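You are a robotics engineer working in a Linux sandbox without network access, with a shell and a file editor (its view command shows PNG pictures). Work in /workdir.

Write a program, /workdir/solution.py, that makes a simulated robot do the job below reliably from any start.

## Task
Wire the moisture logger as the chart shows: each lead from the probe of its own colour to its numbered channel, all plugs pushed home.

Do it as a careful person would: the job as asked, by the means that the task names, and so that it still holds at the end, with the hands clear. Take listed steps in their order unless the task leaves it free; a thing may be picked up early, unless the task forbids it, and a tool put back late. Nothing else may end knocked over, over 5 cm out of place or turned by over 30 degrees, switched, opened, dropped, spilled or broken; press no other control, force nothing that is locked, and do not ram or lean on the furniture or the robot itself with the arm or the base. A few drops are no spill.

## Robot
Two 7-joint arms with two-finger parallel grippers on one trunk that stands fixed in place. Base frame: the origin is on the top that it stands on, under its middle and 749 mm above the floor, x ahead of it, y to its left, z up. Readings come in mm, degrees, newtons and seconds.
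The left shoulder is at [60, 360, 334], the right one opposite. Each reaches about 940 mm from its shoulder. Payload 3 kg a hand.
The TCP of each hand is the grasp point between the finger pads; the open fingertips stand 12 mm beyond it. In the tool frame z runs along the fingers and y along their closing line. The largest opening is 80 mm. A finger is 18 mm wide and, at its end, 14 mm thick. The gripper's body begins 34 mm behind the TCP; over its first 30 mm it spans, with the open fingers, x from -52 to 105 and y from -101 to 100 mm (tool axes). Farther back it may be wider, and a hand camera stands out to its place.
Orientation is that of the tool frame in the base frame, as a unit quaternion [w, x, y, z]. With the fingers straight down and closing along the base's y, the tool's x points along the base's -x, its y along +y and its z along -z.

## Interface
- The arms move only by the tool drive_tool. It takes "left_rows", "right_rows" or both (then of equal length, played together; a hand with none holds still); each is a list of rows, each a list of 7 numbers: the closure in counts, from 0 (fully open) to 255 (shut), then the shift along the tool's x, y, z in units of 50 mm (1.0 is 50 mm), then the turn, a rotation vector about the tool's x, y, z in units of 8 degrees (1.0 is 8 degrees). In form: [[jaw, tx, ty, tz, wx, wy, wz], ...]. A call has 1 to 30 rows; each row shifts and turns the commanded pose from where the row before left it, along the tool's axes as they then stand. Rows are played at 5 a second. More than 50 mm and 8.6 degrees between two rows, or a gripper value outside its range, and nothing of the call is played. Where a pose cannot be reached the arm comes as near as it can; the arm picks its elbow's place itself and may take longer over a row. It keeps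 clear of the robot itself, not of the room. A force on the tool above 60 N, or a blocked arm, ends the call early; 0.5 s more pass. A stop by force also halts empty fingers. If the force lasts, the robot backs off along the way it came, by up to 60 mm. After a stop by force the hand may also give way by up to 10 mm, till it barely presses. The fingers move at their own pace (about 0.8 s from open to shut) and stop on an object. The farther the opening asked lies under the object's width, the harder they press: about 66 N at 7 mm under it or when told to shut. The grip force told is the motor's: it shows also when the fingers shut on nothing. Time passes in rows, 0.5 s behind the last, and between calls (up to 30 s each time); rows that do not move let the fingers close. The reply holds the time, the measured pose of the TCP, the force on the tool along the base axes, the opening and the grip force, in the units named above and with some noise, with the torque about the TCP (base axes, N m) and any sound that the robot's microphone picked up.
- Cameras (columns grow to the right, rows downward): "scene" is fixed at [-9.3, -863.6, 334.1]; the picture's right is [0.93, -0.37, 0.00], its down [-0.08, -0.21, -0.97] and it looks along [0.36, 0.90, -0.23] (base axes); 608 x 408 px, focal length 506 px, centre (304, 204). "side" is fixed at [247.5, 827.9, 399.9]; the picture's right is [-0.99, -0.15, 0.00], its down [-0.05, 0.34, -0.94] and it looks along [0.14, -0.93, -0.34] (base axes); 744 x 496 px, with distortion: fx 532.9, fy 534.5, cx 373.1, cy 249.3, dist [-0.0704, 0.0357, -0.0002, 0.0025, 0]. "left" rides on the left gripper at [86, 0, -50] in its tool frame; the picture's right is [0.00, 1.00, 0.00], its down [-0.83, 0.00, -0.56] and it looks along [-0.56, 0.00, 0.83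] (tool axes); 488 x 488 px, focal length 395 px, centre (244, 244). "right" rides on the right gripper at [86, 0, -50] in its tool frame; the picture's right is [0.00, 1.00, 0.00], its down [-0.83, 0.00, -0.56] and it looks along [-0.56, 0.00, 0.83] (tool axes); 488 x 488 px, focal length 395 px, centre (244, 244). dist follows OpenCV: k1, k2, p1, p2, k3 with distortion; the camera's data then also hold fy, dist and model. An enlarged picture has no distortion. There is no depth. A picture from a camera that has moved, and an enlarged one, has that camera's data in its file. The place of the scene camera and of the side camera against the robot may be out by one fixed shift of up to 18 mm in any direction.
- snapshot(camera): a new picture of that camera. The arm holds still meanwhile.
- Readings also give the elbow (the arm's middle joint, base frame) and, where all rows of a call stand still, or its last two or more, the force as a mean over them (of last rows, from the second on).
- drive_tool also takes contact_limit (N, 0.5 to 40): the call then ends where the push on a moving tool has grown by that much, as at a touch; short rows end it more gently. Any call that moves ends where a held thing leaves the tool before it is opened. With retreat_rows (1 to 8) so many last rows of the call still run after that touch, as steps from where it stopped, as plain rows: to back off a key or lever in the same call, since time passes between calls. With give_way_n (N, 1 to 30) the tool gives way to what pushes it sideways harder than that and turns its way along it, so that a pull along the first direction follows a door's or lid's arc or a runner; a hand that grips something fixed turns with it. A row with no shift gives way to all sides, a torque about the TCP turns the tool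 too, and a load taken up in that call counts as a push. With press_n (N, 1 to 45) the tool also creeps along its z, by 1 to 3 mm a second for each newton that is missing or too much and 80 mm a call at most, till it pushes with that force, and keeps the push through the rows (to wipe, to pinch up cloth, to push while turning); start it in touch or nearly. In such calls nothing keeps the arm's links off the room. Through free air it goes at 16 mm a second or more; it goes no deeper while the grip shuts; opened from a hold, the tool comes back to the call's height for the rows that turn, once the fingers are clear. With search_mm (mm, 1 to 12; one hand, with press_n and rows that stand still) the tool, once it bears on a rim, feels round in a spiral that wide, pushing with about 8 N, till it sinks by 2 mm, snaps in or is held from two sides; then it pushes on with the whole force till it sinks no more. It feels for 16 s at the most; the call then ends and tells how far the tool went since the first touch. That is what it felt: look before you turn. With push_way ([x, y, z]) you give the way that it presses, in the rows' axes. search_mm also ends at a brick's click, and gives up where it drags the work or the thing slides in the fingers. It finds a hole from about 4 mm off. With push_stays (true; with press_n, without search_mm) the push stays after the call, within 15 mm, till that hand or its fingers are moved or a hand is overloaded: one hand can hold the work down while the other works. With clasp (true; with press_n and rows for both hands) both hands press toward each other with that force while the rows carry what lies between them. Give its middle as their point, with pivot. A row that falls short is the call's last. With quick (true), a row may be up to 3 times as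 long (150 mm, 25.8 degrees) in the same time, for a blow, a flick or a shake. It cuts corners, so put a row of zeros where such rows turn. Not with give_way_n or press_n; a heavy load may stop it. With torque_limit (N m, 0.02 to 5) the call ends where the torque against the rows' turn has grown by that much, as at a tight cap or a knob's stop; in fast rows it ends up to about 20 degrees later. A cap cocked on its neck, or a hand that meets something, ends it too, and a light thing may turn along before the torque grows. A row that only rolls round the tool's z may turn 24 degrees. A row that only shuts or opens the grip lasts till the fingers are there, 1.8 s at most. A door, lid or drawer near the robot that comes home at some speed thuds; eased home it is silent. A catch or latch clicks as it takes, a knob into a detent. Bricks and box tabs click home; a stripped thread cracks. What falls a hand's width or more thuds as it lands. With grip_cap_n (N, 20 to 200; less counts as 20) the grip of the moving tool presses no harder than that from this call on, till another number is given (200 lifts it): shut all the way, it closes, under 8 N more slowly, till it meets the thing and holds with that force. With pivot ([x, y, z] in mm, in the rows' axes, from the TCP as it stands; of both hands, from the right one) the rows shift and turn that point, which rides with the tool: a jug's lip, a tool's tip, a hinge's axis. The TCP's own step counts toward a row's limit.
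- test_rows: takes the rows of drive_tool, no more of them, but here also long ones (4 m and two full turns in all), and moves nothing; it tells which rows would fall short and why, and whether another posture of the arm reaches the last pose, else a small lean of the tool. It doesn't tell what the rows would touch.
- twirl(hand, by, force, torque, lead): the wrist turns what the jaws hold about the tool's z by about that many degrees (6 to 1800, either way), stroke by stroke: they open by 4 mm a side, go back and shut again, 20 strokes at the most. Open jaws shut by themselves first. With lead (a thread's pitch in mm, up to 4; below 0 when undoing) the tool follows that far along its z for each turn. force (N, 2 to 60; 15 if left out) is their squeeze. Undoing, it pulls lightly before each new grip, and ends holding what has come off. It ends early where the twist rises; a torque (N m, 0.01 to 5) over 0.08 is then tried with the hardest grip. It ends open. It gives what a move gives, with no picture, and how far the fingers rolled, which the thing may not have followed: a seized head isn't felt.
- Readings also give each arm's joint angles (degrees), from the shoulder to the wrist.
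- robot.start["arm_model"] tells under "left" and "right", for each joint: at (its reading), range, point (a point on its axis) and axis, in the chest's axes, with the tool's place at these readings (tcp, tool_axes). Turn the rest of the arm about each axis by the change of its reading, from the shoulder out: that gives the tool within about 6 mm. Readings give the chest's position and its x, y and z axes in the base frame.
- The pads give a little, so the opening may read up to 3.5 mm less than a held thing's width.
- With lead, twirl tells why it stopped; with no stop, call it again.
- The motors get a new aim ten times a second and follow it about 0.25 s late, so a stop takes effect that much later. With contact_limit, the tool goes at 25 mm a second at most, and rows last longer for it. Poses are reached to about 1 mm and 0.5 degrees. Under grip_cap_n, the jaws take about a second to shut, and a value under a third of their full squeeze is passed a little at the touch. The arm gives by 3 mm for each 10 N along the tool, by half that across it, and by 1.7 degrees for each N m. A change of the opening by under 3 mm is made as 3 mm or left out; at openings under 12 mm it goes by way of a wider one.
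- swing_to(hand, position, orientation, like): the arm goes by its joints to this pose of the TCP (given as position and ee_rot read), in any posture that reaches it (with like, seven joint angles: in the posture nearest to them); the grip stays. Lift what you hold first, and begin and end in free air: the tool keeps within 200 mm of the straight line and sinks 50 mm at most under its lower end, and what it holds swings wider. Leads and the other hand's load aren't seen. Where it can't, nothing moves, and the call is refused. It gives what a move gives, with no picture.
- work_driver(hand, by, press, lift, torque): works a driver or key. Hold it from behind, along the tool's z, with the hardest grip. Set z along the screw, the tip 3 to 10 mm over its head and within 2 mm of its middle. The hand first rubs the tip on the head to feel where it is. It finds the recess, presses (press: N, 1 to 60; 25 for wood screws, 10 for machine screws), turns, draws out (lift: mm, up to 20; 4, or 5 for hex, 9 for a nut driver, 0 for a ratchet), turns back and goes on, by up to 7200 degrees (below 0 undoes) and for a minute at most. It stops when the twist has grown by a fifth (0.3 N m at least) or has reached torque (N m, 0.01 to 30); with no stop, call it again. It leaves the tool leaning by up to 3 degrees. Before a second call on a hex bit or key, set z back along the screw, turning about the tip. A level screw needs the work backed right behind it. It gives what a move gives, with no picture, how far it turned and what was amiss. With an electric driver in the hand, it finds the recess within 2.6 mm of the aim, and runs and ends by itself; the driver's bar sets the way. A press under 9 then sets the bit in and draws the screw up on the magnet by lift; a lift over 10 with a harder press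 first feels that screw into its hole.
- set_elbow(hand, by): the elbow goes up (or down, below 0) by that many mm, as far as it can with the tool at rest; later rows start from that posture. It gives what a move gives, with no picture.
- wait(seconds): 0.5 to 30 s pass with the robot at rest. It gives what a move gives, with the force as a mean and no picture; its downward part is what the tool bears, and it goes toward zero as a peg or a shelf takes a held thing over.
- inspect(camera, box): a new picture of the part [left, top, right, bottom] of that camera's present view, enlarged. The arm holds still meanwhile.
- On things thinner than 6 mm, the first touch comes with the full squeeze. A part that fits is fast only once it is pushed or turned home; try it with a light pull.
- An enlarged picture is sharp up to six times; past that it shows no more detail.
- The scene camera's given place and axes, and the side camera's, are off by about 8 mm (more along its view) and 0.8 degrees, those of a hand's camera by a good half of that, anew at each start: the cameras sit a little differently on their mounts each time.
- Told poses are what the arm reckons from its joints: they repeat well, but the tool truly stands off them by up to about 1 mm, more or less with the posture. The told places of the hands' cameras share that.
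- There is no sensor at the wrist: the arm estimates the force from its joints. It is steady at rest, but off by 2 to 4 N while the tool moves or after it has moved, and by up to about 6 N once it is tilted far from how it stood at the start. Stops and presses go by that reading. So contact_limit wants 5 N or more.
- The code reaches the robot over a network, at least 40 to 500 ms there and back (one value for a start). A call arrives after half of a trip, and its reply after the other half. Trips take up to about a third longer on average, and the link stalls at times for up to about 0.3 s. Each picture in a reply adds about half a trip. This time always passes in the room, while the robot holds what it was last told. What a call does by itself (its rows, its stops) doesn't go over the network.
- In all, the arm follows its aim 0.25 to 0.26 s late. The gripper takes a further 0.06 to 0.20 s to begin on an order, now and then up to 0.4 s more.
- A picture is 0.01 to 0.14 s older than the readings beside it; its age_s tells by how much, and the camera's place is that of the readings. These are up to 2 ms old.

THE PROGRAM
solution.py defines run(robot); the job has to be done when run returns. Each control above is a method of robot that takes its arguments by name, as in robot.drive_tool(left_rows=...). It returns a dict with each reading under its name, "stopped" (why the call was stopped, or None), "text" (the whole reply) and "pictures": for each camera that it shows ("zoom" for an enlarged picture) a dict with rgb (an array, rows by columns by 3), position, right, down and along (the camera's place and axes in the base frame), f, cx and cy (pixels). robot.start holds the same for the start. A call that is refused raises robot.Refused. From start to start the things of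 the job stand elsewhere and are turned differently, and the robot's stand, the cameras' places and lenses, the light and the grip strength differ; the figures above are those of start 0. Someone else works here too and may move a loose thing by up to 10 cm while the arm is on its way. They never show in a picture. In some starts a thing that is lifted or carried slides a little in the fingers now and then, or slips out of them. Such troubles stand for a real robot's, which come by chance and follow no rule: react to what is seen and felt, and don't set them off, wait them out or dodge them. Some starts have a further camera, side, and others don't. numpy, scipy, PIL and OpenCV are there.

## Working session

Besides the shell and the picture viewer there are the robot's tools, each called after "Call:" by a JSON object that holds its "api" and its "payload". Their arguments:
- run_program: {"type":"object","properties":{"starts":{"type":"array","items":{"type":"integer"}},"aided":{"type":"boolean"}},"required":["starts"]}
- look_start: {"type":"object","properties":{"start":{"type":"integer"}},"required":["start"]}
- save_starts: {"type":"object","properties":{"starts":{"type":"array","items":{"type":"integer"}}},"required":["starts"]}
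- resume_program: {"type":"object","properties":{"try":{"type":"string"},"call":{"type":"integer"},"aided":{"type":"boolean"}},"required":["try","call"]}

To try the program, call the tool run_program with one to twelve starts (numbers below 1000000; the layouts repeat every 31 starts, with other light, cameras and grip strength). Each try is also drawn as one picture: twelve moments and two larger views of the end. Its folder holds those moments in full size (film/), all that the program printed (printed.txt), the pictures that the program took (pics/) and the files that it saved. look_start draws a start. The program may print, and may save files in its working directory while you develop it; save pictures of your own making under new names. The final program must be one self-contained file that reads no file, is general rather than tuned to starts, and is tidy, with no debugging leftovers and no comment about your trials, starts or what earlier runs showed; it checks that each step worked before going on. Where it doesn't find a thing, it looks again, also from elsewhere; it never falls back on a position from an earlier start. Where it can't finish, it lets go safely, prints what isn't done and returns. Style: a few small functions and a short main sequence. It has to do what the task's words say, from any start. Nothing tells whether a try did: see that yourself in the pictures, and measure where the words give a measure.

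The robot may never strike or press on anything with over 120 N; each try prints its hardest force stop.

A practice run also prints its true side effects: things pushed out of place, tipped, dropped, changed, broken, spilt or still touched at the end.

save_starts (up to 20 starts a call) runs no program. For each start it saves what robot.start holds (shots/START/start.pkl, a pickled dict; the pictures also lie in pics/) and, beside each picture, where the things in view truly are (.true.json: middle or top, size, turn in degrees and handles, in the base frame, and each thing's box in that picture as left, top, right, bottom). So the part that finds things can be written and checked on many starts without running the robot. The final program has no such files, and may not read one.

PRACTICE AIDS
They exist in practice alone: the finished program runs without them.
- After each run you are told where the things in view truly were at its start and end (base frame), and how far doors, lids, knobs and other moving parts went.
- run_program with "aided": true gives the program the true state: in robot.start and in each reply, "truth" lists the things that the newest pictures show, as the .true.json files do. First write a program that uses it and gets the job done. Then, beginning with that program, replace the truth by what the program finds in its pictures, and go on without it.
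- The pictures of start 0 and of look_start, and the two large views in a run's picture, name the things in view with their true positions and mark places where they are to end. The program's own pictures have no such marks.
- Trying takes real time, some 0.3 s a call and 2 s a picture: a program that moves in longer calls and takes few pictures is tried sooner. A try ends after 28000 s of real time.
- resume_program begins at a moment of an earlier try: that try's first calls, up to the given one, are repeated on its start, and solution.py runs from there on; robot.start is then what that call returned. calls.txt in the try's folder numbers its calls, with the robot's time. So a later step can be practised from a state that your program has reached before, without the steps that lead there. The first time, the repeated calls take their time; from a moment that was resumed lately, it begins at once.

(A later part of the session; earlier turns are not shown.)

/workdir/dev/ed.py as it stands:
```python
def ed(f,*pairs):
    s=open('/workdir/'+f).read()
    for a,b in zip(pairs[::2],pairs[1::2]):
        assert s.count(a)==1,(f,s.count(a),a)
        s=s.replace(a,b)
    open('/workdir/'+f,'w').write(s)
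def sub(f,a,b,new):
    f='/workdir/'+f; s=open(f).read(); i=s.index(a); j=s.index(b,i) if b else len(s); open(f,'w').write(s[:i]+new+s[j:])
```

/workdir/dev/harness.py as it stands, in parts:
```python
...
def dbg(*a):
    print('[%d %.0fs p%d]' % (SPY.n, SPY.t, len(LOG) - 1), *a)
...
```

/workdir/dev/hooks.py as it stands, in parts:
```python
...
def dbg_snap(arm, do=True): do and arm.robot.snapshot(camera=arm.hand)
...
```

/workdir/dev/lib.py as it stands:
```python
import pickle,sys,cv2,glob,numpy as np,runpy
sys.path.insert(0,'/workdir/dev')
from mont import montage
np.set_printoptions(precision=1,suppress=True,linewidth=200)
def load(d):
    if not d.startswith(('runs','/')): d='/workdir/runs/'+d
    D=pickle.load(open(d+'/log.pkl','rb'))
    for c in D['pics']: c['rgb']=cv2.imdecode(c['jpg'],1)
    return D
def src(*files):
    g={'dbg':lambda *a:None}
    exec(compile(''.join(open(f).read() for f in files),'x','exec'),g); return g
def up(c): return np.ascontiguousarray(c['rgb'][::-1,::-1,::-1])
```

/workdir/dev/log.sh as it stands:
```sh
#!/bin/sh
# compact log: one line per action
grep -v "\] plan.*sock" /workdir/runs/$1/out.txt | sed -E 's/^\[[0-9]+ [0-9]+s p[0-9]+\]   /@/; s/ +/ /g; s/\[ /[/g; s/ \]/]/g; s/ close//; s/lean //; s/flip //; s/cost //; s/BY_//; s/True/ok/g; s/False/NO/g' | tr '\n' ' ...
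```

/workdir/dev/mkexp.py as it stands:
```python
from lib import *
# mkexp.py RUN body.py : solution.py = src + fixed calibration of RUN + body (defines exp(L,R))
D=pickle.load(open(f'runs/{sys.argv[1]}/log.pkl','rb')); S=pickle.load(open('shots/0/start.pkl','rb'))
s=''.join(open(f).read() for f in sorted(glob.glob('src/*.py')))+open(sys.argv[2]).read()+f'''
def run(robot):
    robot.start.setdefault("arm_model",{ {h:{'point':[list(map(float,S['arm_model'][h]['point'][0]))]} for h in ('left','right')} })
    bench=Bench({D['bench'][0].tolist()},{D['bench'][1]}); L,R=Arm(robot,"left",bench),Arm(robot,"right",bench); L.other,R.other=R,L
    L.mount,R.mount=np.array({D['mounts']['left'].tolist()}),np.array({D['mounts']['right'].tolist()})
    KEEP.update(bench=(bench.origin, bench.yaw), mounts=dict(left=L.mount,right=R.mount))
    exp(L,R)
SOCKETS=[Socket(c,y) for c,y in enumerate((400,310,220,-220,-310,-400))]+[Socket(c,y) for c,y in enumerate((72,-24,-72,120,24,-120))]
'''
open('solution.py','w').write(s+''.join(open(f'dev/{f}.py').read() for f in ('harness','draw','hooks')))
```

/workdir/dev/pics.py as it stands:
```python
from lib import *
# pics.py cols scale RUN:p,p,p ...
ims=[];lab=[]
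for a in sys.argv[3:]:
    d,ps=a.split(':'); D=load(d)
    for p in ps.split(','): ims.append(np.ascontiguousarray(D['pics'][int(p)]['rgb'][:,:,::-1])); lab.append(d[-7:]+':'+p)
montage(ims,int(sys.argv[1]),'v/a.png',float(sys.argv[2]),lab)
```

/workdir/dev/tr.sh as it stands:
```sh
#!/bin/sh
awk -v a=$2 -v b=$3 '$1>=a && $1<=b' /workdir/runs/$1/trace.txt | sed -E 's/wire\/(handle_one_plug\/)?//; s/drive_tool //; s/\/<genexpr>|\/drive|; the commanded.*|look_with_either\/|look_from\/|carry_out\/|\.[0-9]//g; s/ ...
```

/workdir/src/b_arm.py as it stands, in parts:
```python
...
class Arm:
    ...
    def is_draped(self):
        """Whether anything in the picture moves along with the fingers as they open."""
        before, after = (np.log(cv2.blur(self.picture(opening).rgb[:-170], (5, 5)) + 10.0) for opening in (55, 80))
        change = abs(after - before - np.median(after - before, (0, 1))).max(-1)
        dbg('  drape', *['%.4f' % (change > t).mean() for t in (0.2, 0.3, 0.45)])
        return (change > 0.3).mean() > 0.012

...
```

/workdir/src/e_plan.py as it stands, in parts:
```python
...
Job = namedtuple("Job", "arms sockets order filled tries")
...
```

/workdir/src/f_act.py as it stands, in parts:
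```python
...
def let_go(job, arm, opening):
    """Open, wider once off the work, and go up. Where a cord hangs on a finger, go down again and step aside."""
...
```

```bash
cd /workdir; cat src/f_act.py; cat dev/harness.py dev/hooks.py; cat /tmp/body.py
```

```text
# ---------------------------------------------------------------- handling

class Caught(Exception):
    """A hand can't get free of a cord without force."""


def take(hold):
    """Lower the fingers until they touch, and shut them; tell whether they hold what they should."""
    arm, pose = hold.arm, pose_of(hold)
    if not arm.move(raised(pose, 130), raised(pose, 95)):
        return False
    if arm.move(shifted(pose, z=12), step=20, contact_limit=9):
        arm.move(shifted(pose, z=-1.5), step=2.5, contact_limit=6)
    if arm.place[2] < hold.place[2] + 9:
        arm.set_fingers(0.0, grip_cap_n=hold.grip.squeeze)
    dbg('  took', arm.place - hold.place, arm.reply[f"{arm.hand}_grip_width"]); dbg_snap(arm)
    return arm.holds(hold.grip)


def let_go(job, arm, opening):
    """Open, wider once off the work, and go up. Where a cord hangs on a finger, go down again and step aside."""
    arm.set_fingers(opening)
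    across, way = arm.axes[:, 1], []
    low = arm.place + 28 * (UP - across * across[2]), arm.axes
    for aside in grid([0, -60 - arm.place[0]], [0, 70, -70, 140, -140], 0).reshape(-1, 3):
        down, way = way[::-1], [low, (low[0] + aside, low[1])]
        if not is_clear(job, arm, way[1], opening + 30):
            way = [low, *(raised(pose, CARRY_HEIGHT) for pose in way)]
        if arm.move(*down, *way, step=20, contact_limit=12):
            arm.set_fingers(opening + 30)
        arm.rise(contact_limit=12)
        if not arm.touched and not arm.is_draped():
            return
        dbg('  HOOKED', aside, arm.place, arm.force); dbg_snap(arm)
    if arm.touched:
        arm.move(way[-1], step=20, contact_limit=12)
        raise Caught(f"The {arm.hand} hand is caught in a cord and stays where it is, open.")


def lay_down(arm, grip, poses):
    """Carry the plug through the poses; where it catches, lower it there. Tell whether it is down."""
    arrived = arm.move(*poses[:-1], shifted(poses[-1], z=1), contact_limit=12)
    if not arrived and arm.holds(grip):
        arm.move(raised((arm.place, arm.axes), poses[-1][0][2] + 1), step=10, contact_limit=6)
    dbg('  laid', arrived, arm.place - poses[-1][0], arm.reply[f"{arm.hand}_grip_width"]); dbg_snap(arm, not arrived)
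    return arm.place[2] < 40


def bear(arm, rest, force, end):
    """Step along the socket until the hand pushes with this force, is at the end, or is one step past a snap.

    The steps give way to side loads, which would bind the pin. Rest is what the force reads without a load.
    """
    for _ in range(22):
        lack, last = arm.force - rest + [force, 0, 0], arm.snapped and force > 0
        if abs(lack[0]) < 3 or (arm.place[0] - end) * force > 0:
            return
        arm.drive(arm.rows([(arm.place + np.clip(0.2 * lack, -2.5, 2.5), arm.axes)], 2) + [np.zeros(6)] * 3)
        if last:
            return


def press(arm, rest, force, end):
    """Push and ease off again; tell how far the hand got."""
    bear(arm, rest, force, end)
    reached = arm.place[0]
    dbg('  press', (arm.place[0] - end).round(1), (arm.force - rest).round(), arm.snapped)
    bear(arm, rest, 0, end)
    return reached


def press_from_behind(arm, force):
    """Push the barrel with the fingers narrowed behind it, where they can't slip; tell whether it is there."""
    rest, arm.snapped = arm.force, False
    arm.set_fingers(6.0, grip_cap_n=FIRM.squeeze)
    return press(arm, rest, force, SLEEVE_PLACE + 10) < SLEEVE_PLACE + 9 or arm.holds(BY_SIDES) or arm.snapped


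def enter(arm, ready):
    """Feel for the socket and slide the pin in up to its catch; tell how far the plug is short of home.

    A pin that jams is aslant, the more the sooner it jams, and is levelled.
    """
    for attempt in range(3):
        arm.drive(np.zeros((2, 6)), press_n=15, push_way=arm.axes[0].tolist(), search_mm=6)
        short, _, low = ready[0] + [RUN_UP, 0, 0] - arm.place
        dbg('  push', arm.place - ready[0] - [RUN_UP, 0, 0]); dbg_snap(arm, short > 15)
        if short < 15 or attempt == 2:
            return short
        mouth = np.array([0, arm.place[1], SOCKET_HEIGHT])
        tilt = Rotation.from_euler("y", np.sign(low - 2) * 30 / max(5, PIN_LENGTH - short), degrees=True).as_matrix()
        arm.move((mouth + tilt @ (arm.place - mouth), tilt @ arm.axes), step=2)


def push_home(arm, ready):
    """Push the held plug into the socket before it until it snaps, or else back it out; tell whether it is in."""
    arm.drive(np.zeros((3, 6)))
    rest, arm.snapped = arm.force, False
    short = enter(arm, ready)
    if short < PIN_LENGTH - 10 and abs(arm.place[2] - ready[0][2]) < 9:
        press(arm, rest, 52, ready[0][0] + RUN_UP + 3)
        held = arm.place, arm.axes
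        if not arm.snapped:
            arm.set_fingers(FIRM.opening)
            arm.move(behind_barrel(ready, short + 3), step=10, contact_limit=12)
            press_from_behind(arm, 52)
        if not arm.snapped:
            arm.set_fingers(FIRM.opening)
            arm.move(held, step=10, contact_limit=12)
            arm.set_fingers(0.0)
    if arm.snapped:
        return True
    press(arm, rest, -48, ready[0][0])
    return False


def behind_barrel(ready, gap):
    return np.array([SLEEVE_PLACE - gap, *ready[0][1:]]), ready[1]


def carry_out(job, hold, poses):
    """Take the plug to its socket or its resting place, or else put it back."""
    arm, grip = hold.arm, hold.grip
    if take(hold):
        poses = [shifted(pose, z=arm.place[2] - hold.place[2]) for pose in poses]
        arm.move(shifted(poses[0], z=6))
        if grip is FIRM:
            done = arm.move(*poses[1:], contact_limit=12) and arm.holds(FIRM) and push_home(arm, poses[-1])
            if done:
                job.filled[hold.plug.socket] = arm, behind_barrel(poses[-1], 9)
        else:
            done = lay_down(arm, grip, poses[1:])
        if not done and arm.holds(grip):
            dbg('  back from', arm.place); dbg_snap(arm, True)
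            reached = np.argmin([length(place - arm.place) for place, _ in poses[:-1]])
            lay_down(arm, grip, [*poses[reached:1:-1], raised(poses[0], 30), poses[0]])
    let_go(job, arm, grip.opening + 2)


def get_ready(hold, poses):
    """Bring the hand over the hold; tell whether the arm can go the whole way from there."""
    there = hold.arm.approach(*poses[0])
    hold.arm.opening = hold.grip.opening
    return there and hold.arm.can_move(raised(poses[0], 130), *poses)


def survey(job, attempt=0):
    """Look over the whole field with the hand that is at work; each further attempt looks from elsewhere."""
    arm, x = (max if attempt else min)(job.arms, key=lambda arm: arm.parked), (-215, -130, -290)[attempt // 2]
    stops = [(arm.side * y, lean) for y, lean in ((-340, -10), (-30, LOOK_DOWN), (300, LOOK_DOWN))]
    return Table([look_with_either(arm, [x, y, 0], 440, -90 * arm.side, lean)
                  for y, lean in sorted(stops, reverse=bool(arm.place[1] > 0))], job.filled)


def handle_one_plug(job, table, colour):
    """Look closely at the most pressing plug of this lead, or in its way, and move it on; tell whether there is one."""
    plugs = [plug for plug in table.plugs if plug.colour == colour or overhung(job, colour, plug.place)]
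    first = next(plans(job, table, plugs, colour), None)
    dbg_plan('plan', table, job.filled, first)
    if first is None:
        return False
    aim = first[0]
    table = Table(table.views + [look_down(aim.arm, aim.place)], job.filled)
    same = [plug for plug in table.plugs if plug.colour == aim.plug.colour and length(plug.place - aim.plug.place) < 30]
    for hold, poses in itertools.islice(plans(job, table, same, colour), 3):
        dbg_plan(' close', table, job.filled, (hold, poses))
        job.tries.append((hold, poses))
        if get_ready(hold, poses):
            carry_out(job, hold, poses)
            return True
        dbg('  NOT READY')
    job.tries.append(first)
    return True


def is_home(job, arm, pose):
    """Press a plug that was put in once more, if the fingers get to it; tell whether it is still there."""
    there = arm.approach(*pose)
    arm.opening = FIRM.opening
    reached = there and arm.move(raised(pose, 130)) and arm.move(pose, contact_limit=9)
    home = not reached or press_from_behind(arm, 45)
    dbg('  ck' if home else 'GONE', int(pose[0][1]), reached, arm.reply[f"{arm.hand}_grip_width"])
    let_go(job, arm, FIRM.opening)
    return home


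def wire_lead(job, colour):
    """Clear other plugs out of a lead's way, and plug in both of its ends."""
    idle = 0
    for _ in range(20):
        if idle < 6 and sum(socket.colour == colour for socket in job.filled) < 2:
            idle = 0 if handle_one_plug(job, survey(job, idle), colour) else idle + 1


def must_wait(job, colour):
    """Whether this lead's plug would bar the way to a cramped socket that is still empty."""
    return any(own.colour == colour and 0 < abs(own.y - other.y) < 100 and roll_at(other, job.arms)
               for own, other in itertools.product(job.sockets, repeat=2) if other not in job.filled)


def wire(job):
    """Wire the leads from the front to the rear, check every plug, and go round again for what is missing."""
    plugs = survey(job).plugs
    depths = [-np.mean([plug.place[0] for plug in plugs if plug.colour == colour] or MIDDLE[0]) for colour in job.order]
    job.order.sort(key=lambda colour: (must_wait(job, colour), depths[colour]))
    dbg('order', ''.join('rygbwk'[c] for c in job.order))
    for _ in range(3):
        for colour in job.order:
            if not must_wait(job, colour):
                wire_lead(job, colour)
        if len(job.filled) == len(job.sockets):
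            for socket, seat in sorted(job.filled.items(), key=lambda item: item[1][0].side):
                if not roll_at(socket, job.arms) and not is_home(job, *seat):
                    del job.filled[socket]
        if len(job.filled) == len(job.sockets):
            return


def run(robot):
    bench = Bench()
    arms = [Arm(robot, "left", bench), Arm(robot, "right", bench)]
    arms[0].other, arms[1].other = arms[1], arms[0]
    sockets = locate_logger(arms) and (find_sockets(arms, 300) or find_sockets(arms, 330))
    if not sockets:
        print("Nothing is wired: the logger, the probes or the chart could not be made out.")
        return
    job = Job(arms, sockets, order=list(range(len(COLOURS))), filled={}, tries=[])
    dbg(*['%s%d' % ('rygbwk'[c], round(y)) for c, y in sockets], arms[0].shoulder[:2], arms[1].shoulder[:2]); KEEP.update(bench=(bench.origin, bench.yaw), mounts={a.hand: a.mount for a in arms}, order=job.order)
    try:
        wire(job)
        dbg_end(arms, sockets)
        for arm in arms:
            arm.park()
    except Caught as trouble:
        print(trouble)
    for socket in sockets:
        if socket not in job.filled:
            print(f"Not done: the {COLOURS[socket.colour]} lead is not in its",
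                  "channel." if socket.y in CHANNEL_PLACES else "probe.")


# ---- development harness
import sys, pickle, time
_run = run
LOG = []
TAG = ['']
class _Spy:
    def __init__(s, robot): s._r = robot; s.start = robot.start; s.Refused = robot.Refused; s.n = 0; s.t = 0; s.truth = robot.start.get('truth'); s.f = open('trace.txt', 'w', buffering=1)
    def __getattr__(s, name):
        def call(**kw):
            s.n += 1
            who = '/'.join(f.f_code.co_name for f in _frames())
            try: r = getattr(s._r, name)(**kw)
            except s.Refused as e:
                print(s.n, name, who, 'REFUSED', e, file=s.f); raise
            s.t = r.get('t', s.t); s.truth = r.get('truth', s.truth)
            h = kw.get('hand') or ('left' if 'left_rows' in kw else 'right' if 'right_rows' in kw else None)
            extra = [l[:230] for l in r['text'].split('\n') if not l.startswith(('left_', 'right_', 'chest', 't:', 'left joints', 'right joints'))]
            for c in r['pictures'].values():
                LOG.append(dict(c, cam=kw.get('camera'), who=who, tag=TAG[0], truth=r.get('truth'), call=s.n)); extra = ['pic %d' % (len(LOG) - 1)]
            st = ' '.join('%s=%s' % (k[:5], r[h + '_' + k]) for k in ('position', 'ft_force', 'grip_width', 'joint angles')).replace(', ', ',') if h and 't' in r else ''
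            if name != 'wait': print(s.n, s.t, name, h, who, st, *extra, file=s.f)
            return r
        return call
def _frames():
    f = sys._getframe(2); out = []
    while f and f.f_code.co_name != 'run': out.append(f); f = f.f_back
    return out[::-1]
def dbg(*a):
    print('[%d %.0fs p%d]' % (SPY.n, SPY.t, len(LOG) - 1), *a)
def run(robot):
    global SPY
    real = sys.stdout; sys.stdout = open('out.txt', 'w', buffering=1); np.set_printoptions(precision=1, suppress=True, linewidth=200)
    SPY = _Spy(robot); t = time.time()
    try: _run(SPY)
    finally:
        print('real %.0f s, cpu %.0f s' % (time.time() - t, time.process_time()))
        for c in LOG: c['jpg'] = cv2.imencode('.jpg', c.pop('rgb'), [cv2.IMWRITE_JPEG_QUALITY, 97, cv2.IMWRITE_JPEG_SAMPLING_FACTOR, cv2.IMWRITE_JPEG_SAMPLING_FACTOR_444])[1]
        pickle.dump(dict(pics=LOG, **KEEP), open('log.pkl', 'wb')); sys.stdout = real
KEEP = {}

SCORES = []
import os
def dbg_score(p, s): SCORES.append((p, s))
def dbg_snap(arm, do=True): do and arm.robot.snapshot(camera=arm.hand)
def dbg_plan(tag, table, filled, plan):
    im = draw_table(table, filled, SCORES[:]); SCORES.clear()
    KEEP.setdefault('tables', {})[SPY.n] = dict(views=[i for v in table.views for i, c in enumerate(LOG) if c['position'] is v.picture['position']], filled=[tuple(s) for s in filled])
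    if plan:
        h, goal, s = plan[0], plan[1][-1], plan[0].plug.socket
        name = [k for k in ('FIRM', 'BY_SIDES', 'BY_ENDS', 'BY_CORD') if globals()[k] is h.grip][0]
        dbg(tag, len(filled), len(table.plugs), COLOURS[h.plug.colour], '(%.0f,%.0f,%.0f)' % (*h.plug.place[:2], h.plug.yaw), name, h.behind or '', h.arm.hand, 'lean', h.lean, 'flip', h.flip, 'cost %.1f' % h.cost, '-> (%.0f,%.0f)' % tuple(goal[0][:2]), 'sock %.0f' % s.y)
        for (p, A), col in ((pose_of(h), (0, 255, 255)), (goal, (0, 128, 255))):
            for k in (-1, 1):
                cv2.polylines(im, [np.array([_px(p + A[:, 0] * u + A[:, 1] * k * (h.grip.opening / 2 + v)) for u, v in ((-9, 0), (9, 0), (9, 14), (-9, 14))])], True, col, 1)
    else: dbg(tag, len(filled), len(table.plugs), None)
    cv2.imwrite('map_%04d.jpg' % SPY.n, im)
def dbg_end(arms, sockets):
    seen = {}
    for arm, y in ((arms[0], 310), (arms[0], 0), (arms[1], -310)):
        TAG[0] = 'end'; look_with_either(arm, [-45., y, 48], 300, 0, -20)
        for t in SPY.truth or []:
            if 'plug' in t['name']: seen[tuple(t['centre'])] = t['name'][:3], arms[0].bench.local(np.array(t['centre'])).round().astype(int).tolist()
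    dbg('END', str(sorted(seen.values(), key=lambda s: -s[1][1])).replace(' ', '').replace("'", ''))
def exp(L,R):
    job=Job([L,R],SOCKETS,list(range(6)),{s:0 for s in SOCKETS if s.y in (220,-310,400,-120,-220,310,72)},[])
    try: let_go(job,R,25)
    except Caught as e: print(e)
    dbg('done',R.place,R.force); dbg_snap(R)
```

```bash
cd /workdir; sh dev/tr.sh 029_start27 1155 1172 200; echo; sh dev/tr.sh 029_start32 742 758 200; sh dev/log.sh 029_start27 | tail -30 | cut -c1-170
```

```text
1155 2448 swing_to left wire_lead/handle_one_plug/get_ready/approach/swing/swing_once posit=[150,63,333] ft_fo=[3,-1,0] grip_=79 joint=[72,-44,0,157,0,66,-99]
1156 2448 test_rows left wire_lead/handle_one_plug/get_ready/can_move  every row is in reach
1157 2450 left wire_lead/handle_one_plug/take/move posit=[145,75,89] ft_fo=[3,-1,0] grip_=14 joint=[39,-6,40,173,19,12,-112]
1158 2454 left wire_lead/handle_one_plug/take/move posit=[144,77,17] ft_fo=[2,-2,0] grip_=14 joint=[63,18,-5,163,-67,-2,-47]
1159 2456 left wire_lead/handle_one_plug/take/move posit=[147,76,6] ft_fo=[2,-0,3] grip_=14 joint=[72,22,-15,159,-76,-5,-37] stopped in row 6 (left hand): the force on the tool changed by as much as w
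1160 2457 left wire_lead/handle_one_plug/take/set_fingers posit=[146,76,6] ft_fo=[2,-1,0] grip_=2 joint=[72,21,-14,160,-75,-5,-38]
1161 2457 snapshot None wire_lead/handle_one_plug/take/dbg_snap  pic 197
1162 2458 left wire_lead/handle_one_plug/move posit=[146,77,12] ft_fo=[2,-1,-0] grip_=2 joint=[67,19,-9,161,-71,-3,-42]
1163 2474 left wire_lead/handle_one_plug/lay_down/move posit=[268,-82,9] ft_fo=[1,1,6] grip_=2 joint=[29,35,28,133,-48,22,-108]
1164 2475 left wire_lead/handle_one_plug/let_go/set_fingers posit=[268,-82,10] ft_fo=[0,-0,1] grip_=16 joint=[29,35,29,133,-48,22,-108]
1165 2477 left wire_lead/handle_one_plug/let_go/move posit=[268,-82,35] ft_fo=[1,-0,0] grip_=16 joint=[25,31,33,134,-44,24,-112]
1166 2478 left wire_lead/handle_one_plug/let_go/set_fingers posit=[268,-82,35] ft_fo=[1,-0,0] grip_=46 joint=[25,31,33,134,-44,24,-112]
1167 2491 left wire_lead/handle_one_plug/let_go/rise/move posit=[267,-80,333] ft_fo=[2,-2,-0] grip_=46 joint=[6,-18,54,129,16,62,-156]
1168 2494 swing_to left wire_lead/survey/look/swing/swing_once posit=[343,-213,333] ft_fo=[2,-2,-1] grip_=46 joint=[45,19,16,92,8,73,-35]
1169 2495 left wire_lead/survey/look/set_fingers posit=[343,-213,333] ft_fo=[2,-2,-1] grip_=79 joint=[45,19,16,92,8,73,-35]
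1170 2495 snapshot None wire_lead/survey/look/look_from  pic 198
1171 2497 swing_to left wire_lead/survey/look/swing/swing_once posit=[257,-108,343] ft_fo=[1,-1,-2] grip_=79 joint=[84,11,-16,100,-2,96,-22]
1172 2498 left wire_lead/survey/look/set_fingers posit=[257,-108,343] ft_fo=[1,-0,-2] grip_=79 joint=[84,11,-16,100,-2,96,-22]

742 1712 right wire_lead/handle_one_plug/push_home/press_from_behind/press/bear posit=[465,122,48] ft_fo=[-18,19,0] grip_=5 joint=[50,39,2,104,-26,41,-61]
743 1714 right wire_lead/handle_one_plug/push_home/press_from_behind/press/bear posit=[466,122,48] ft_fo=[-15,16,0] grip_=5 joint=[50,39,2,104,-26,41,-60]
744 1716 right wire_lead/handle_one_plug/push_home/press_from_behind/press/bear posit=[466,122,48] ft_fo=[-13,13,1] grip_=5 joint=[50,40,2,104,-26,41,-60]
745 1718 right wire_lead/handle_one_plug/push_home/press_from_behind/press/bear posit=[466,122,48] ft_fo=[-10,11,-0] grip_=5 joint=[50,40,2,104,-26,41,-60]
746 1720 right wire_lead/handle_one_plug/push_home/press_from_behind/press/bear posit=[466,122,48] ft_fo=[-6,7,0] grip_=5 joint=[50,40,2,104,-26,41,-60]
747 1721 right wire_lead/handle_one_plug/push_home/press_from_behind/press/bear posit=[466,122,48] ft_fo=[-4,6,0] grip_=5 joint=[50,40,2,104,-26,41,-60]
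748 1723 right wire_lead/handle_one_plug/push_home/press_from_behind/press/bear posit=[466,122,48] ft_fo=[-3,2,1] grip_=5 joint=[50,40,2,104,-26,42,-60]
749 1724 right wire_lead/handle_one_plug/push_home/press_from_behind/press/bear posit=[466,122,48] ft_fo=[-2,3,1] grip_=5 joint=[50,40,2,104,-26,42,-60]
750 1726 right wire_lead/handle_one_plug/push_home/press_from_behind/press/bear posit=[466,122,48] ft_fo=[-1,1,1] grip_=5 joint=[50,40,2,104,-26,42,-60]
751 1727 right wire_lead/handle_one_plug/let_go/set_fingers posit=[466,122,47] ft_fo=[-1,1,1] grip_=22 joint=[50,40,2,104,-26,42,-60]
752 1730 right wire_lead/handle_one_plug/let_go/move posit=[465,122,76] ft_fo=[-0,0,1] grip_=22 joint=[50,36,3,104,-26,44,-61]
753 1731 right wire_lead/handle_one_plug/let_go/set_fingers posit=[465,122,75] ft_fo=[-0,0,1] grip_=52 joint=[50,36,3,104,-26,44,-61]
754 1742 right wire_lead/handle_one_plug/let_go/rise/move posit=[465,122,336] ft_fo=[-0,-0,-0] grip_=52 joint=[47,16,8,96,-19,72,-71]
755 1745 swing_to right wire_lead/survey/look/swing/swing_once posit=[377,195,336] ft_fo=[-1,0,0] grip_=52 joint=[55,8,3,111,3,46,11]
756 1746 right wire_lead/survey/look/set_fingers posit=[377,196,335] ft_fo=[-1,0,0] grip_=79 joint=[56,8,3,110,3,46,11]
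757 1746 snapshot None wire_lead/survey/look/look_from  pic 133
758 1749 swing_to right wire_lead/survey/look/swing/swing_once posit=[344,213,346] ft_fo=[0,-0,0] grip_=79 joint=[52,40,11,56,5,111,20]
[1280 2629s p231] plan 9 0 None
[1304 2660s p238] plan 9 0 None
[1314 2672s p241] plan 9 0 None
[1324 2685s p244] plan 9 1 None
[1334 2696s p247] plan 9 0 None
[1344 2708s p250] plan 9 0 None
[1354 2721s p253] plan 9 0 None
[1363 2729s p256] plan 9 0 None
[1373 2741s p259] plan 9 1 None
[1383 2753s p262] plan 9 0 None
[1393 2766s p265] plan 9 1 None
[1403 2778s p268] plan 9 0 None
[1413 2790s p271] plan 9 0 None
[1436 2819s p278] plan 9 0 None
[1446 2830s p281] plan 9 0 None
[1456 2843s p284] plan 9 0 None
[1466 2854s p287] plan 9 0 None
[1476 2867s p290] plan 9 0 None
[1486 2880s p293] plan 9 0 None
[1495 2889s p296] plan 9 0 None
[1505 2902s p299] plan 9 1 None
[1515 2913s p302] plan 9 0 None
[1525 2926s p305] plan 9 0 None
[1535 2939s p308] plan 9 0 None
[1545 2950s p311] plan 9 0 None
[1560 2967s p314] END [(red,[-7,400,48]),(yel,[320,400,7]),(yel,[114,254,34]),(gre,[-7,220,48]),(blu,[-7,120,48]),(red,[-7,72,48]),(whi,[-7,24,48]),(gre,[-7,-72,48]),(blu
Not done: the black lead is not in its probe.
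Not done: the yellow lead is not in its probe.
Not done: the yellow lead is not in its channel.
real 3496 s, cpu 205 s
```

```bash
cd /workdir; sh dev/log.sh 029_start32 | awk -F'[][ ]' '$2<800' | grep -E "close|press|order" | cut -c1-150 | tail -24; python3 - <<'E'
import pickle
D=pickle.load(open('runs/029_start32/log.pkl','rb'))
ks=sorted(D['tables']); k=[k for k in ks if k>750][0]; print(k,[(int(c),round(y)) for c,y in D['tables'][k]['filled']])
D=pickle.load(open('runs/029_start27/log.pkl','rb'))
ks=sorted(D['tables']); k=[k for k in ks if k>1163][0]; print(k,[(int(c),round(y)) for c,y in D['tables'][k]['filled']])
E
```

```text
[86 141s p18] b-220 w-310 k-400 r400 y310 g220 r72 y-24 g-72 b120 w24 k-120 [-499. -59.1] [23.9 -554.1] order kwgrby
[180 395s p37] 0 12 black (-227,205,94) FIRM left 8 180 0.5 -> (-59,-120) sock -120 took [0.2 -0.1 -0.1] 12.7 push [-9. 0.1 0.9] press -1.5 [-28. -0. 
[405 876s p90] 1 11 white (-121,402,88) FIRM left 16 0 0.2 -> (-59,24) sock 24 took [0.2 -0.3 -0.5] 12.6 push [-11.3 -0.5 0.8] press -1.7 [-40. 0. 4.]
[506 1142s p105] 2 10 white (-205,-204,-21) FIRM left -16 0 0.8 -> (-59,-310) sock -310 took [0.4 -0.2 -0.3] 12.5 push [-23.3 0.2 2.8] push [-10.9 -0.
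[550 1252s p111] 3 9 green (-271,-85,-155) FIRM right 16 180 0.7 -> (-59,-72) sock -72 took [-0.4 0.2 -0.8] 12.7 push [-9.1 0.8 0.5] press -1.2 [-19. 
[619 1422s p121] 4 8 green (-271,255,143) FIRM left 8 0 0.7 -> (-59,220) sock 220 took [0.5 -0.4 -0.2] 12.6 push [-10.5 -0.2 0.1] press -3.1 [-21. -1.
[686 1592s p131] 5 7 red (-269,-177,-130) FIRM right 16 180 0.4 -> (-59,72) sock 72 took [-0.4 0.1 -0.6] 12.7 push [-10.9 0.2 0.3] press -4.7 [-50. -2
[782 1797s p140] 6 6 red (-145,297,70) FIRM left 0 0 0.0 -> (-59,400) sock 400 took [-0.5 0.1 -0.5] 12.7 push [-10.6 0. 0.6] press -2.4 [-26. -2. 0.] 
763 [(5, -120), (4, 24), (4, -310), (2, -72), (2, 220), (0, 72)]
1176 [(2, 220), (2, -72), (4, 24), (4, -310), (0, 72), (0, 400), (3, 120), (3, -220), (5, -120)]
```

```bash
cd /workdir; cat > /tmp/body.py <<'E'
def exp(L,R):
    job=Job([L,R],SOCKETS,list(range(6)),{s:0 for s in SOCKETS if s.y in (-120,24,-310,-72,220,72)},[])
    try: let_go(job,R,23)
    except Caught as e: print(e)
    dbg('done',R.place,R.force); dbg_snap(R)
E
python3 dev/mkexp.py 029_start32 /tmp/body.py; python3 dev/pics.py 3 0.6 029_start32:133,134,135
```

```text
(no output)
```

View /workdir/v/a.png

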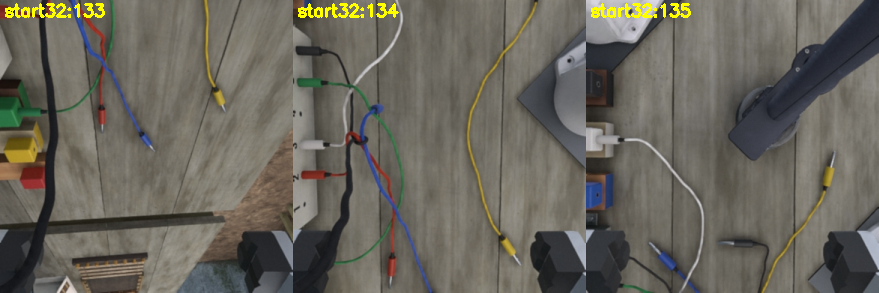

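Call:
{"api": "resume_program", "payload": {"try": "029_start32", "call": 750}}

```text
start 32: the program ran to its end; ended at 1779 s after 17 calls; force stops 0; side effects: none; picture: runs/030_start32/film.png
truly, at the start (base frame, mm): red lead middle [331.0, 157.0, -2.0]; red plug middle [534.0, 326.0, 3.0], turned -54.0 degrees; red plug middle [134.0, -19.0, 3.0], turned 122.0 degrees; yellow lead middle [222.0, 251.0, -2.0]; yellow plug middle [370.0, 449.0, 3.0], turned 168.0 degrees; yellow plug middle [-12.0, 148.0, 3.0], turned -60.0 degrees; green lead middle [363.0, 32.0, -2.0]; green plug middle [536.0, 229.0, 3.0], turned 126.0 degrees; green plug middle [145.0, -93.0, 3.0], turned -89.0 degrees; blue lead middle [393.0, 261.0, -1.0]; blue plug middle [606.0, 424.0, 3.0], turned -51.0 degrees; blue plug middle [167.0, 118.0, 3.0], turned 118.0 degrees; white lead middle [434.0, 142.0, -2.0]; white plug middle [643.0, 305.0, 3.0], turned -62.0 degrees; white plug middle [223.0, -18.0, 3.0], turned 116.0 degrees; black lead middle [261.0, 155.0, -2.0]
truly, at the end (base frame, mm): red lead middle [444.0, 211.0, 13.0]; red plug middle [606.0, 360.0, 3.0], turned -59.0 degrees; red plug middle [494.0, 93.0, 44.0], turned -136.0 degrees; yellow lead middle [221.0, 253.0, -2.0]; yellow plug middle [368.0, 453.0, 3.0], turned 166.0 degrees; yellow plug middle [-13.0, 148.0, 3.0], turned -59.0 degrees; green lead middle [413.0, 171.0, 28.0]; green plug middle [602.0, 195.0, 44.0], turned -137.0 degrees; green plug middle [390.0, -6.0, 44.0], turned -137.0 degrees; blue lead middle [452.0, 269.0, 10.0]; blue plug middle [579.0, 498.0, 3.0], turned 164.0 degrees; blue plug middle [267.0, 93.0, 4.0], turned -53.0 degrees; white lead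 middle [260.0, 25.0, 22.0]; white plug middle [460.0, 60.0, 44.0], turned 43.0 degrees; white plug middle [217.0, -170.0, 44.0], turned 44.0 degrees; black lead middle [411.0, 136.0, 25.0]
```

```bash
cd /workdir; cat runs/030_start32/out.txt; sh dev/tr.sh 030_start32 1 20 170; python3 dev/pics.py 5 0.45 030_start32:0,1,2,3,4
```

```text
[8 1746s p1]   drape 0.1322 0.1092 0.0919
[8 1746s p1]   HOOKED [0. 0. 0.] [-47.3  71.8 339.2] [-0.3 -0.3 -0.8]
[16 1778s p4]   drape 0.0000 0.0000 0.0000
[16 1778s p4] done [-40.2  81.9 339.8] [-1.3 -0.8  1.4]
real 138 s, cpu 1 s
1 1727 right exp/let_go/set_fingers posit=[466,122,47] ft_fo=[-1,1,1] grip_=22 joint=[50,40,2,104,-26,42,-60]
2 1730 right exp/let_go/move posit=[465,122,76] ft_fo=[-0,0,1] grip_=22 joint=[50,36,3,104,-26,44,-61]
3 1731 right exp/let_go/set_fingers posit=[465,122,76] ft_fo=[-0,0,1] grip_=52 joint=[50,36,3,104,-26,44,-61]
4 1742 right exp/let_go/rise/move posit=[465,122,335] ft_fo=[-0,-0,-0] grip_=52 joint=[47,16,8,96,-19,72,-71]
5 1743 right exp/let_go/is_draped/picture/set_fingers posit=[465,122,336] ft_fo=[-0,0,-0] grip_=55 joint=[47,16,8,96,-18,72,-71]
6 1743 snapshot None exp/let_go/is_draped/picture  pic 0
7 1746 right exp/let_go/is_draped/picture/set_fingers posit=[465,121,335] ft_fo=[-0,0,-0] grip_=79 joint=[47,16,8,96,-18,72,-72]
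8 1746 snapshot None exp/let_go/is_draped/picture  pic 1
9 1746 snapshot None exp/let_go/dbg_snap  pic 2
10 1761 right exp/let_go/move posit=[519,172,76] ft_fo=[-1,-0,1] grip_=79 joint=[49,47,4,85,-24,52,-65]
11 1763 right exp/let_go/set_fingers posit=[519,171,76] ft_fo=[-1,-0,2] grip_=53 joint=[49,47,4,85,-24,52,-65]
12 1774 right exp/let_go/rise/move posit=[477,123,336] ft_fo=[-1,0,1] grip_=53 joint=[46,17,8,94,-19,72,-72]
13 1776 right exp/let_go/is_draped/picture/set_fingers posit=[477,123,336] ft_fo=[-1,0,1] grip_=56 joint=[46,17,8,94,-19,72,-72]
14 1776 snapshot None exp/let_go/is_draped/picture  pic 3
15 1778 right exp/let_go/is_draped/picture/set_fingers posit=[477,123,336] ft_fo=[-1,0,1] grip_=79 joint=[46,17,8,94,-19,72,-72]
16 1778 snapshot None exp/let_go/is_draped/picture  pic 4
17 1778 snapshot None exp/dbg_snap  pic 5
```

View /workdir/v/a.png

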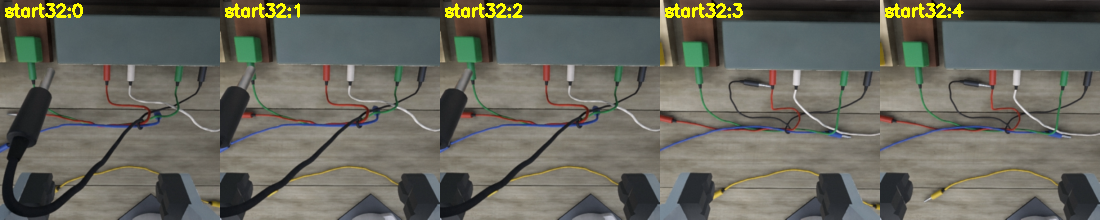

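```bash
cd /workdir; python3 - <<'E'
import sys; sys.path.insert(0,'dev')
from ed import *
ed('src/b_arm.py',"(change > 0.3).mean() > 0.012","(change > 0.3).mean() > 0.008")
E
timeout 100 sh dev/build.sh; grep -n "0.008" solution.py; cat dev/ends.py; ls runs/029_start32 | grep -v map_
```

```text
unused ['os']
267:        return (change > 0.3).mean() > 0.008
import sys,glob,re
W=dict(red=(400,72),yel=(310,-24),gre=(220,-72),blu=(-220,120),whi=(-310,24),bla=(-400,-120))
for f in sorted(glob.glob(f'/workdir/runs/{sys.argv[1]}_*/out.txt'),key=lambda f:int(re.search(r'start(\d+)',f)[1])):
    t=open(f).read(); m=re.search(r'\] END (.*)',t); P=re.findall(r'\((\w+),\[(.*?),(.*?),(.*?)\]',m[1]) if m else []
    bad=[p for p in P if not(-8<=int(p[1])<=-4 and min(abs(int(p[2])-y) for y in W[p[0]])<3 and abs(int(p[3])-48)<3)]
    ck=re.findall(r'press (\S+) .*\n.*(?: ck|GONE) \S+ True',t)
    print(re.search(r'start(\d+)',f)[1],'ok',len(P)-len(bad),*bad,*re.findall(r'Not done: the (\w+) lead is not in its (\w+)',t),'| unreached',len(re.findall(r' ck \S+ False',t)),'ck',*(['%.0f..%.0f'%(min(map(float,ck)),max(map(float,ck)))] if ck else []),'resnap',len(re.findall(r'press .*True\n.* ck \S+ True',t)))
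calls.txt
film
film.png
log.pkl
out.txt
pics
printed.txt
solution.py
trace.txt
```

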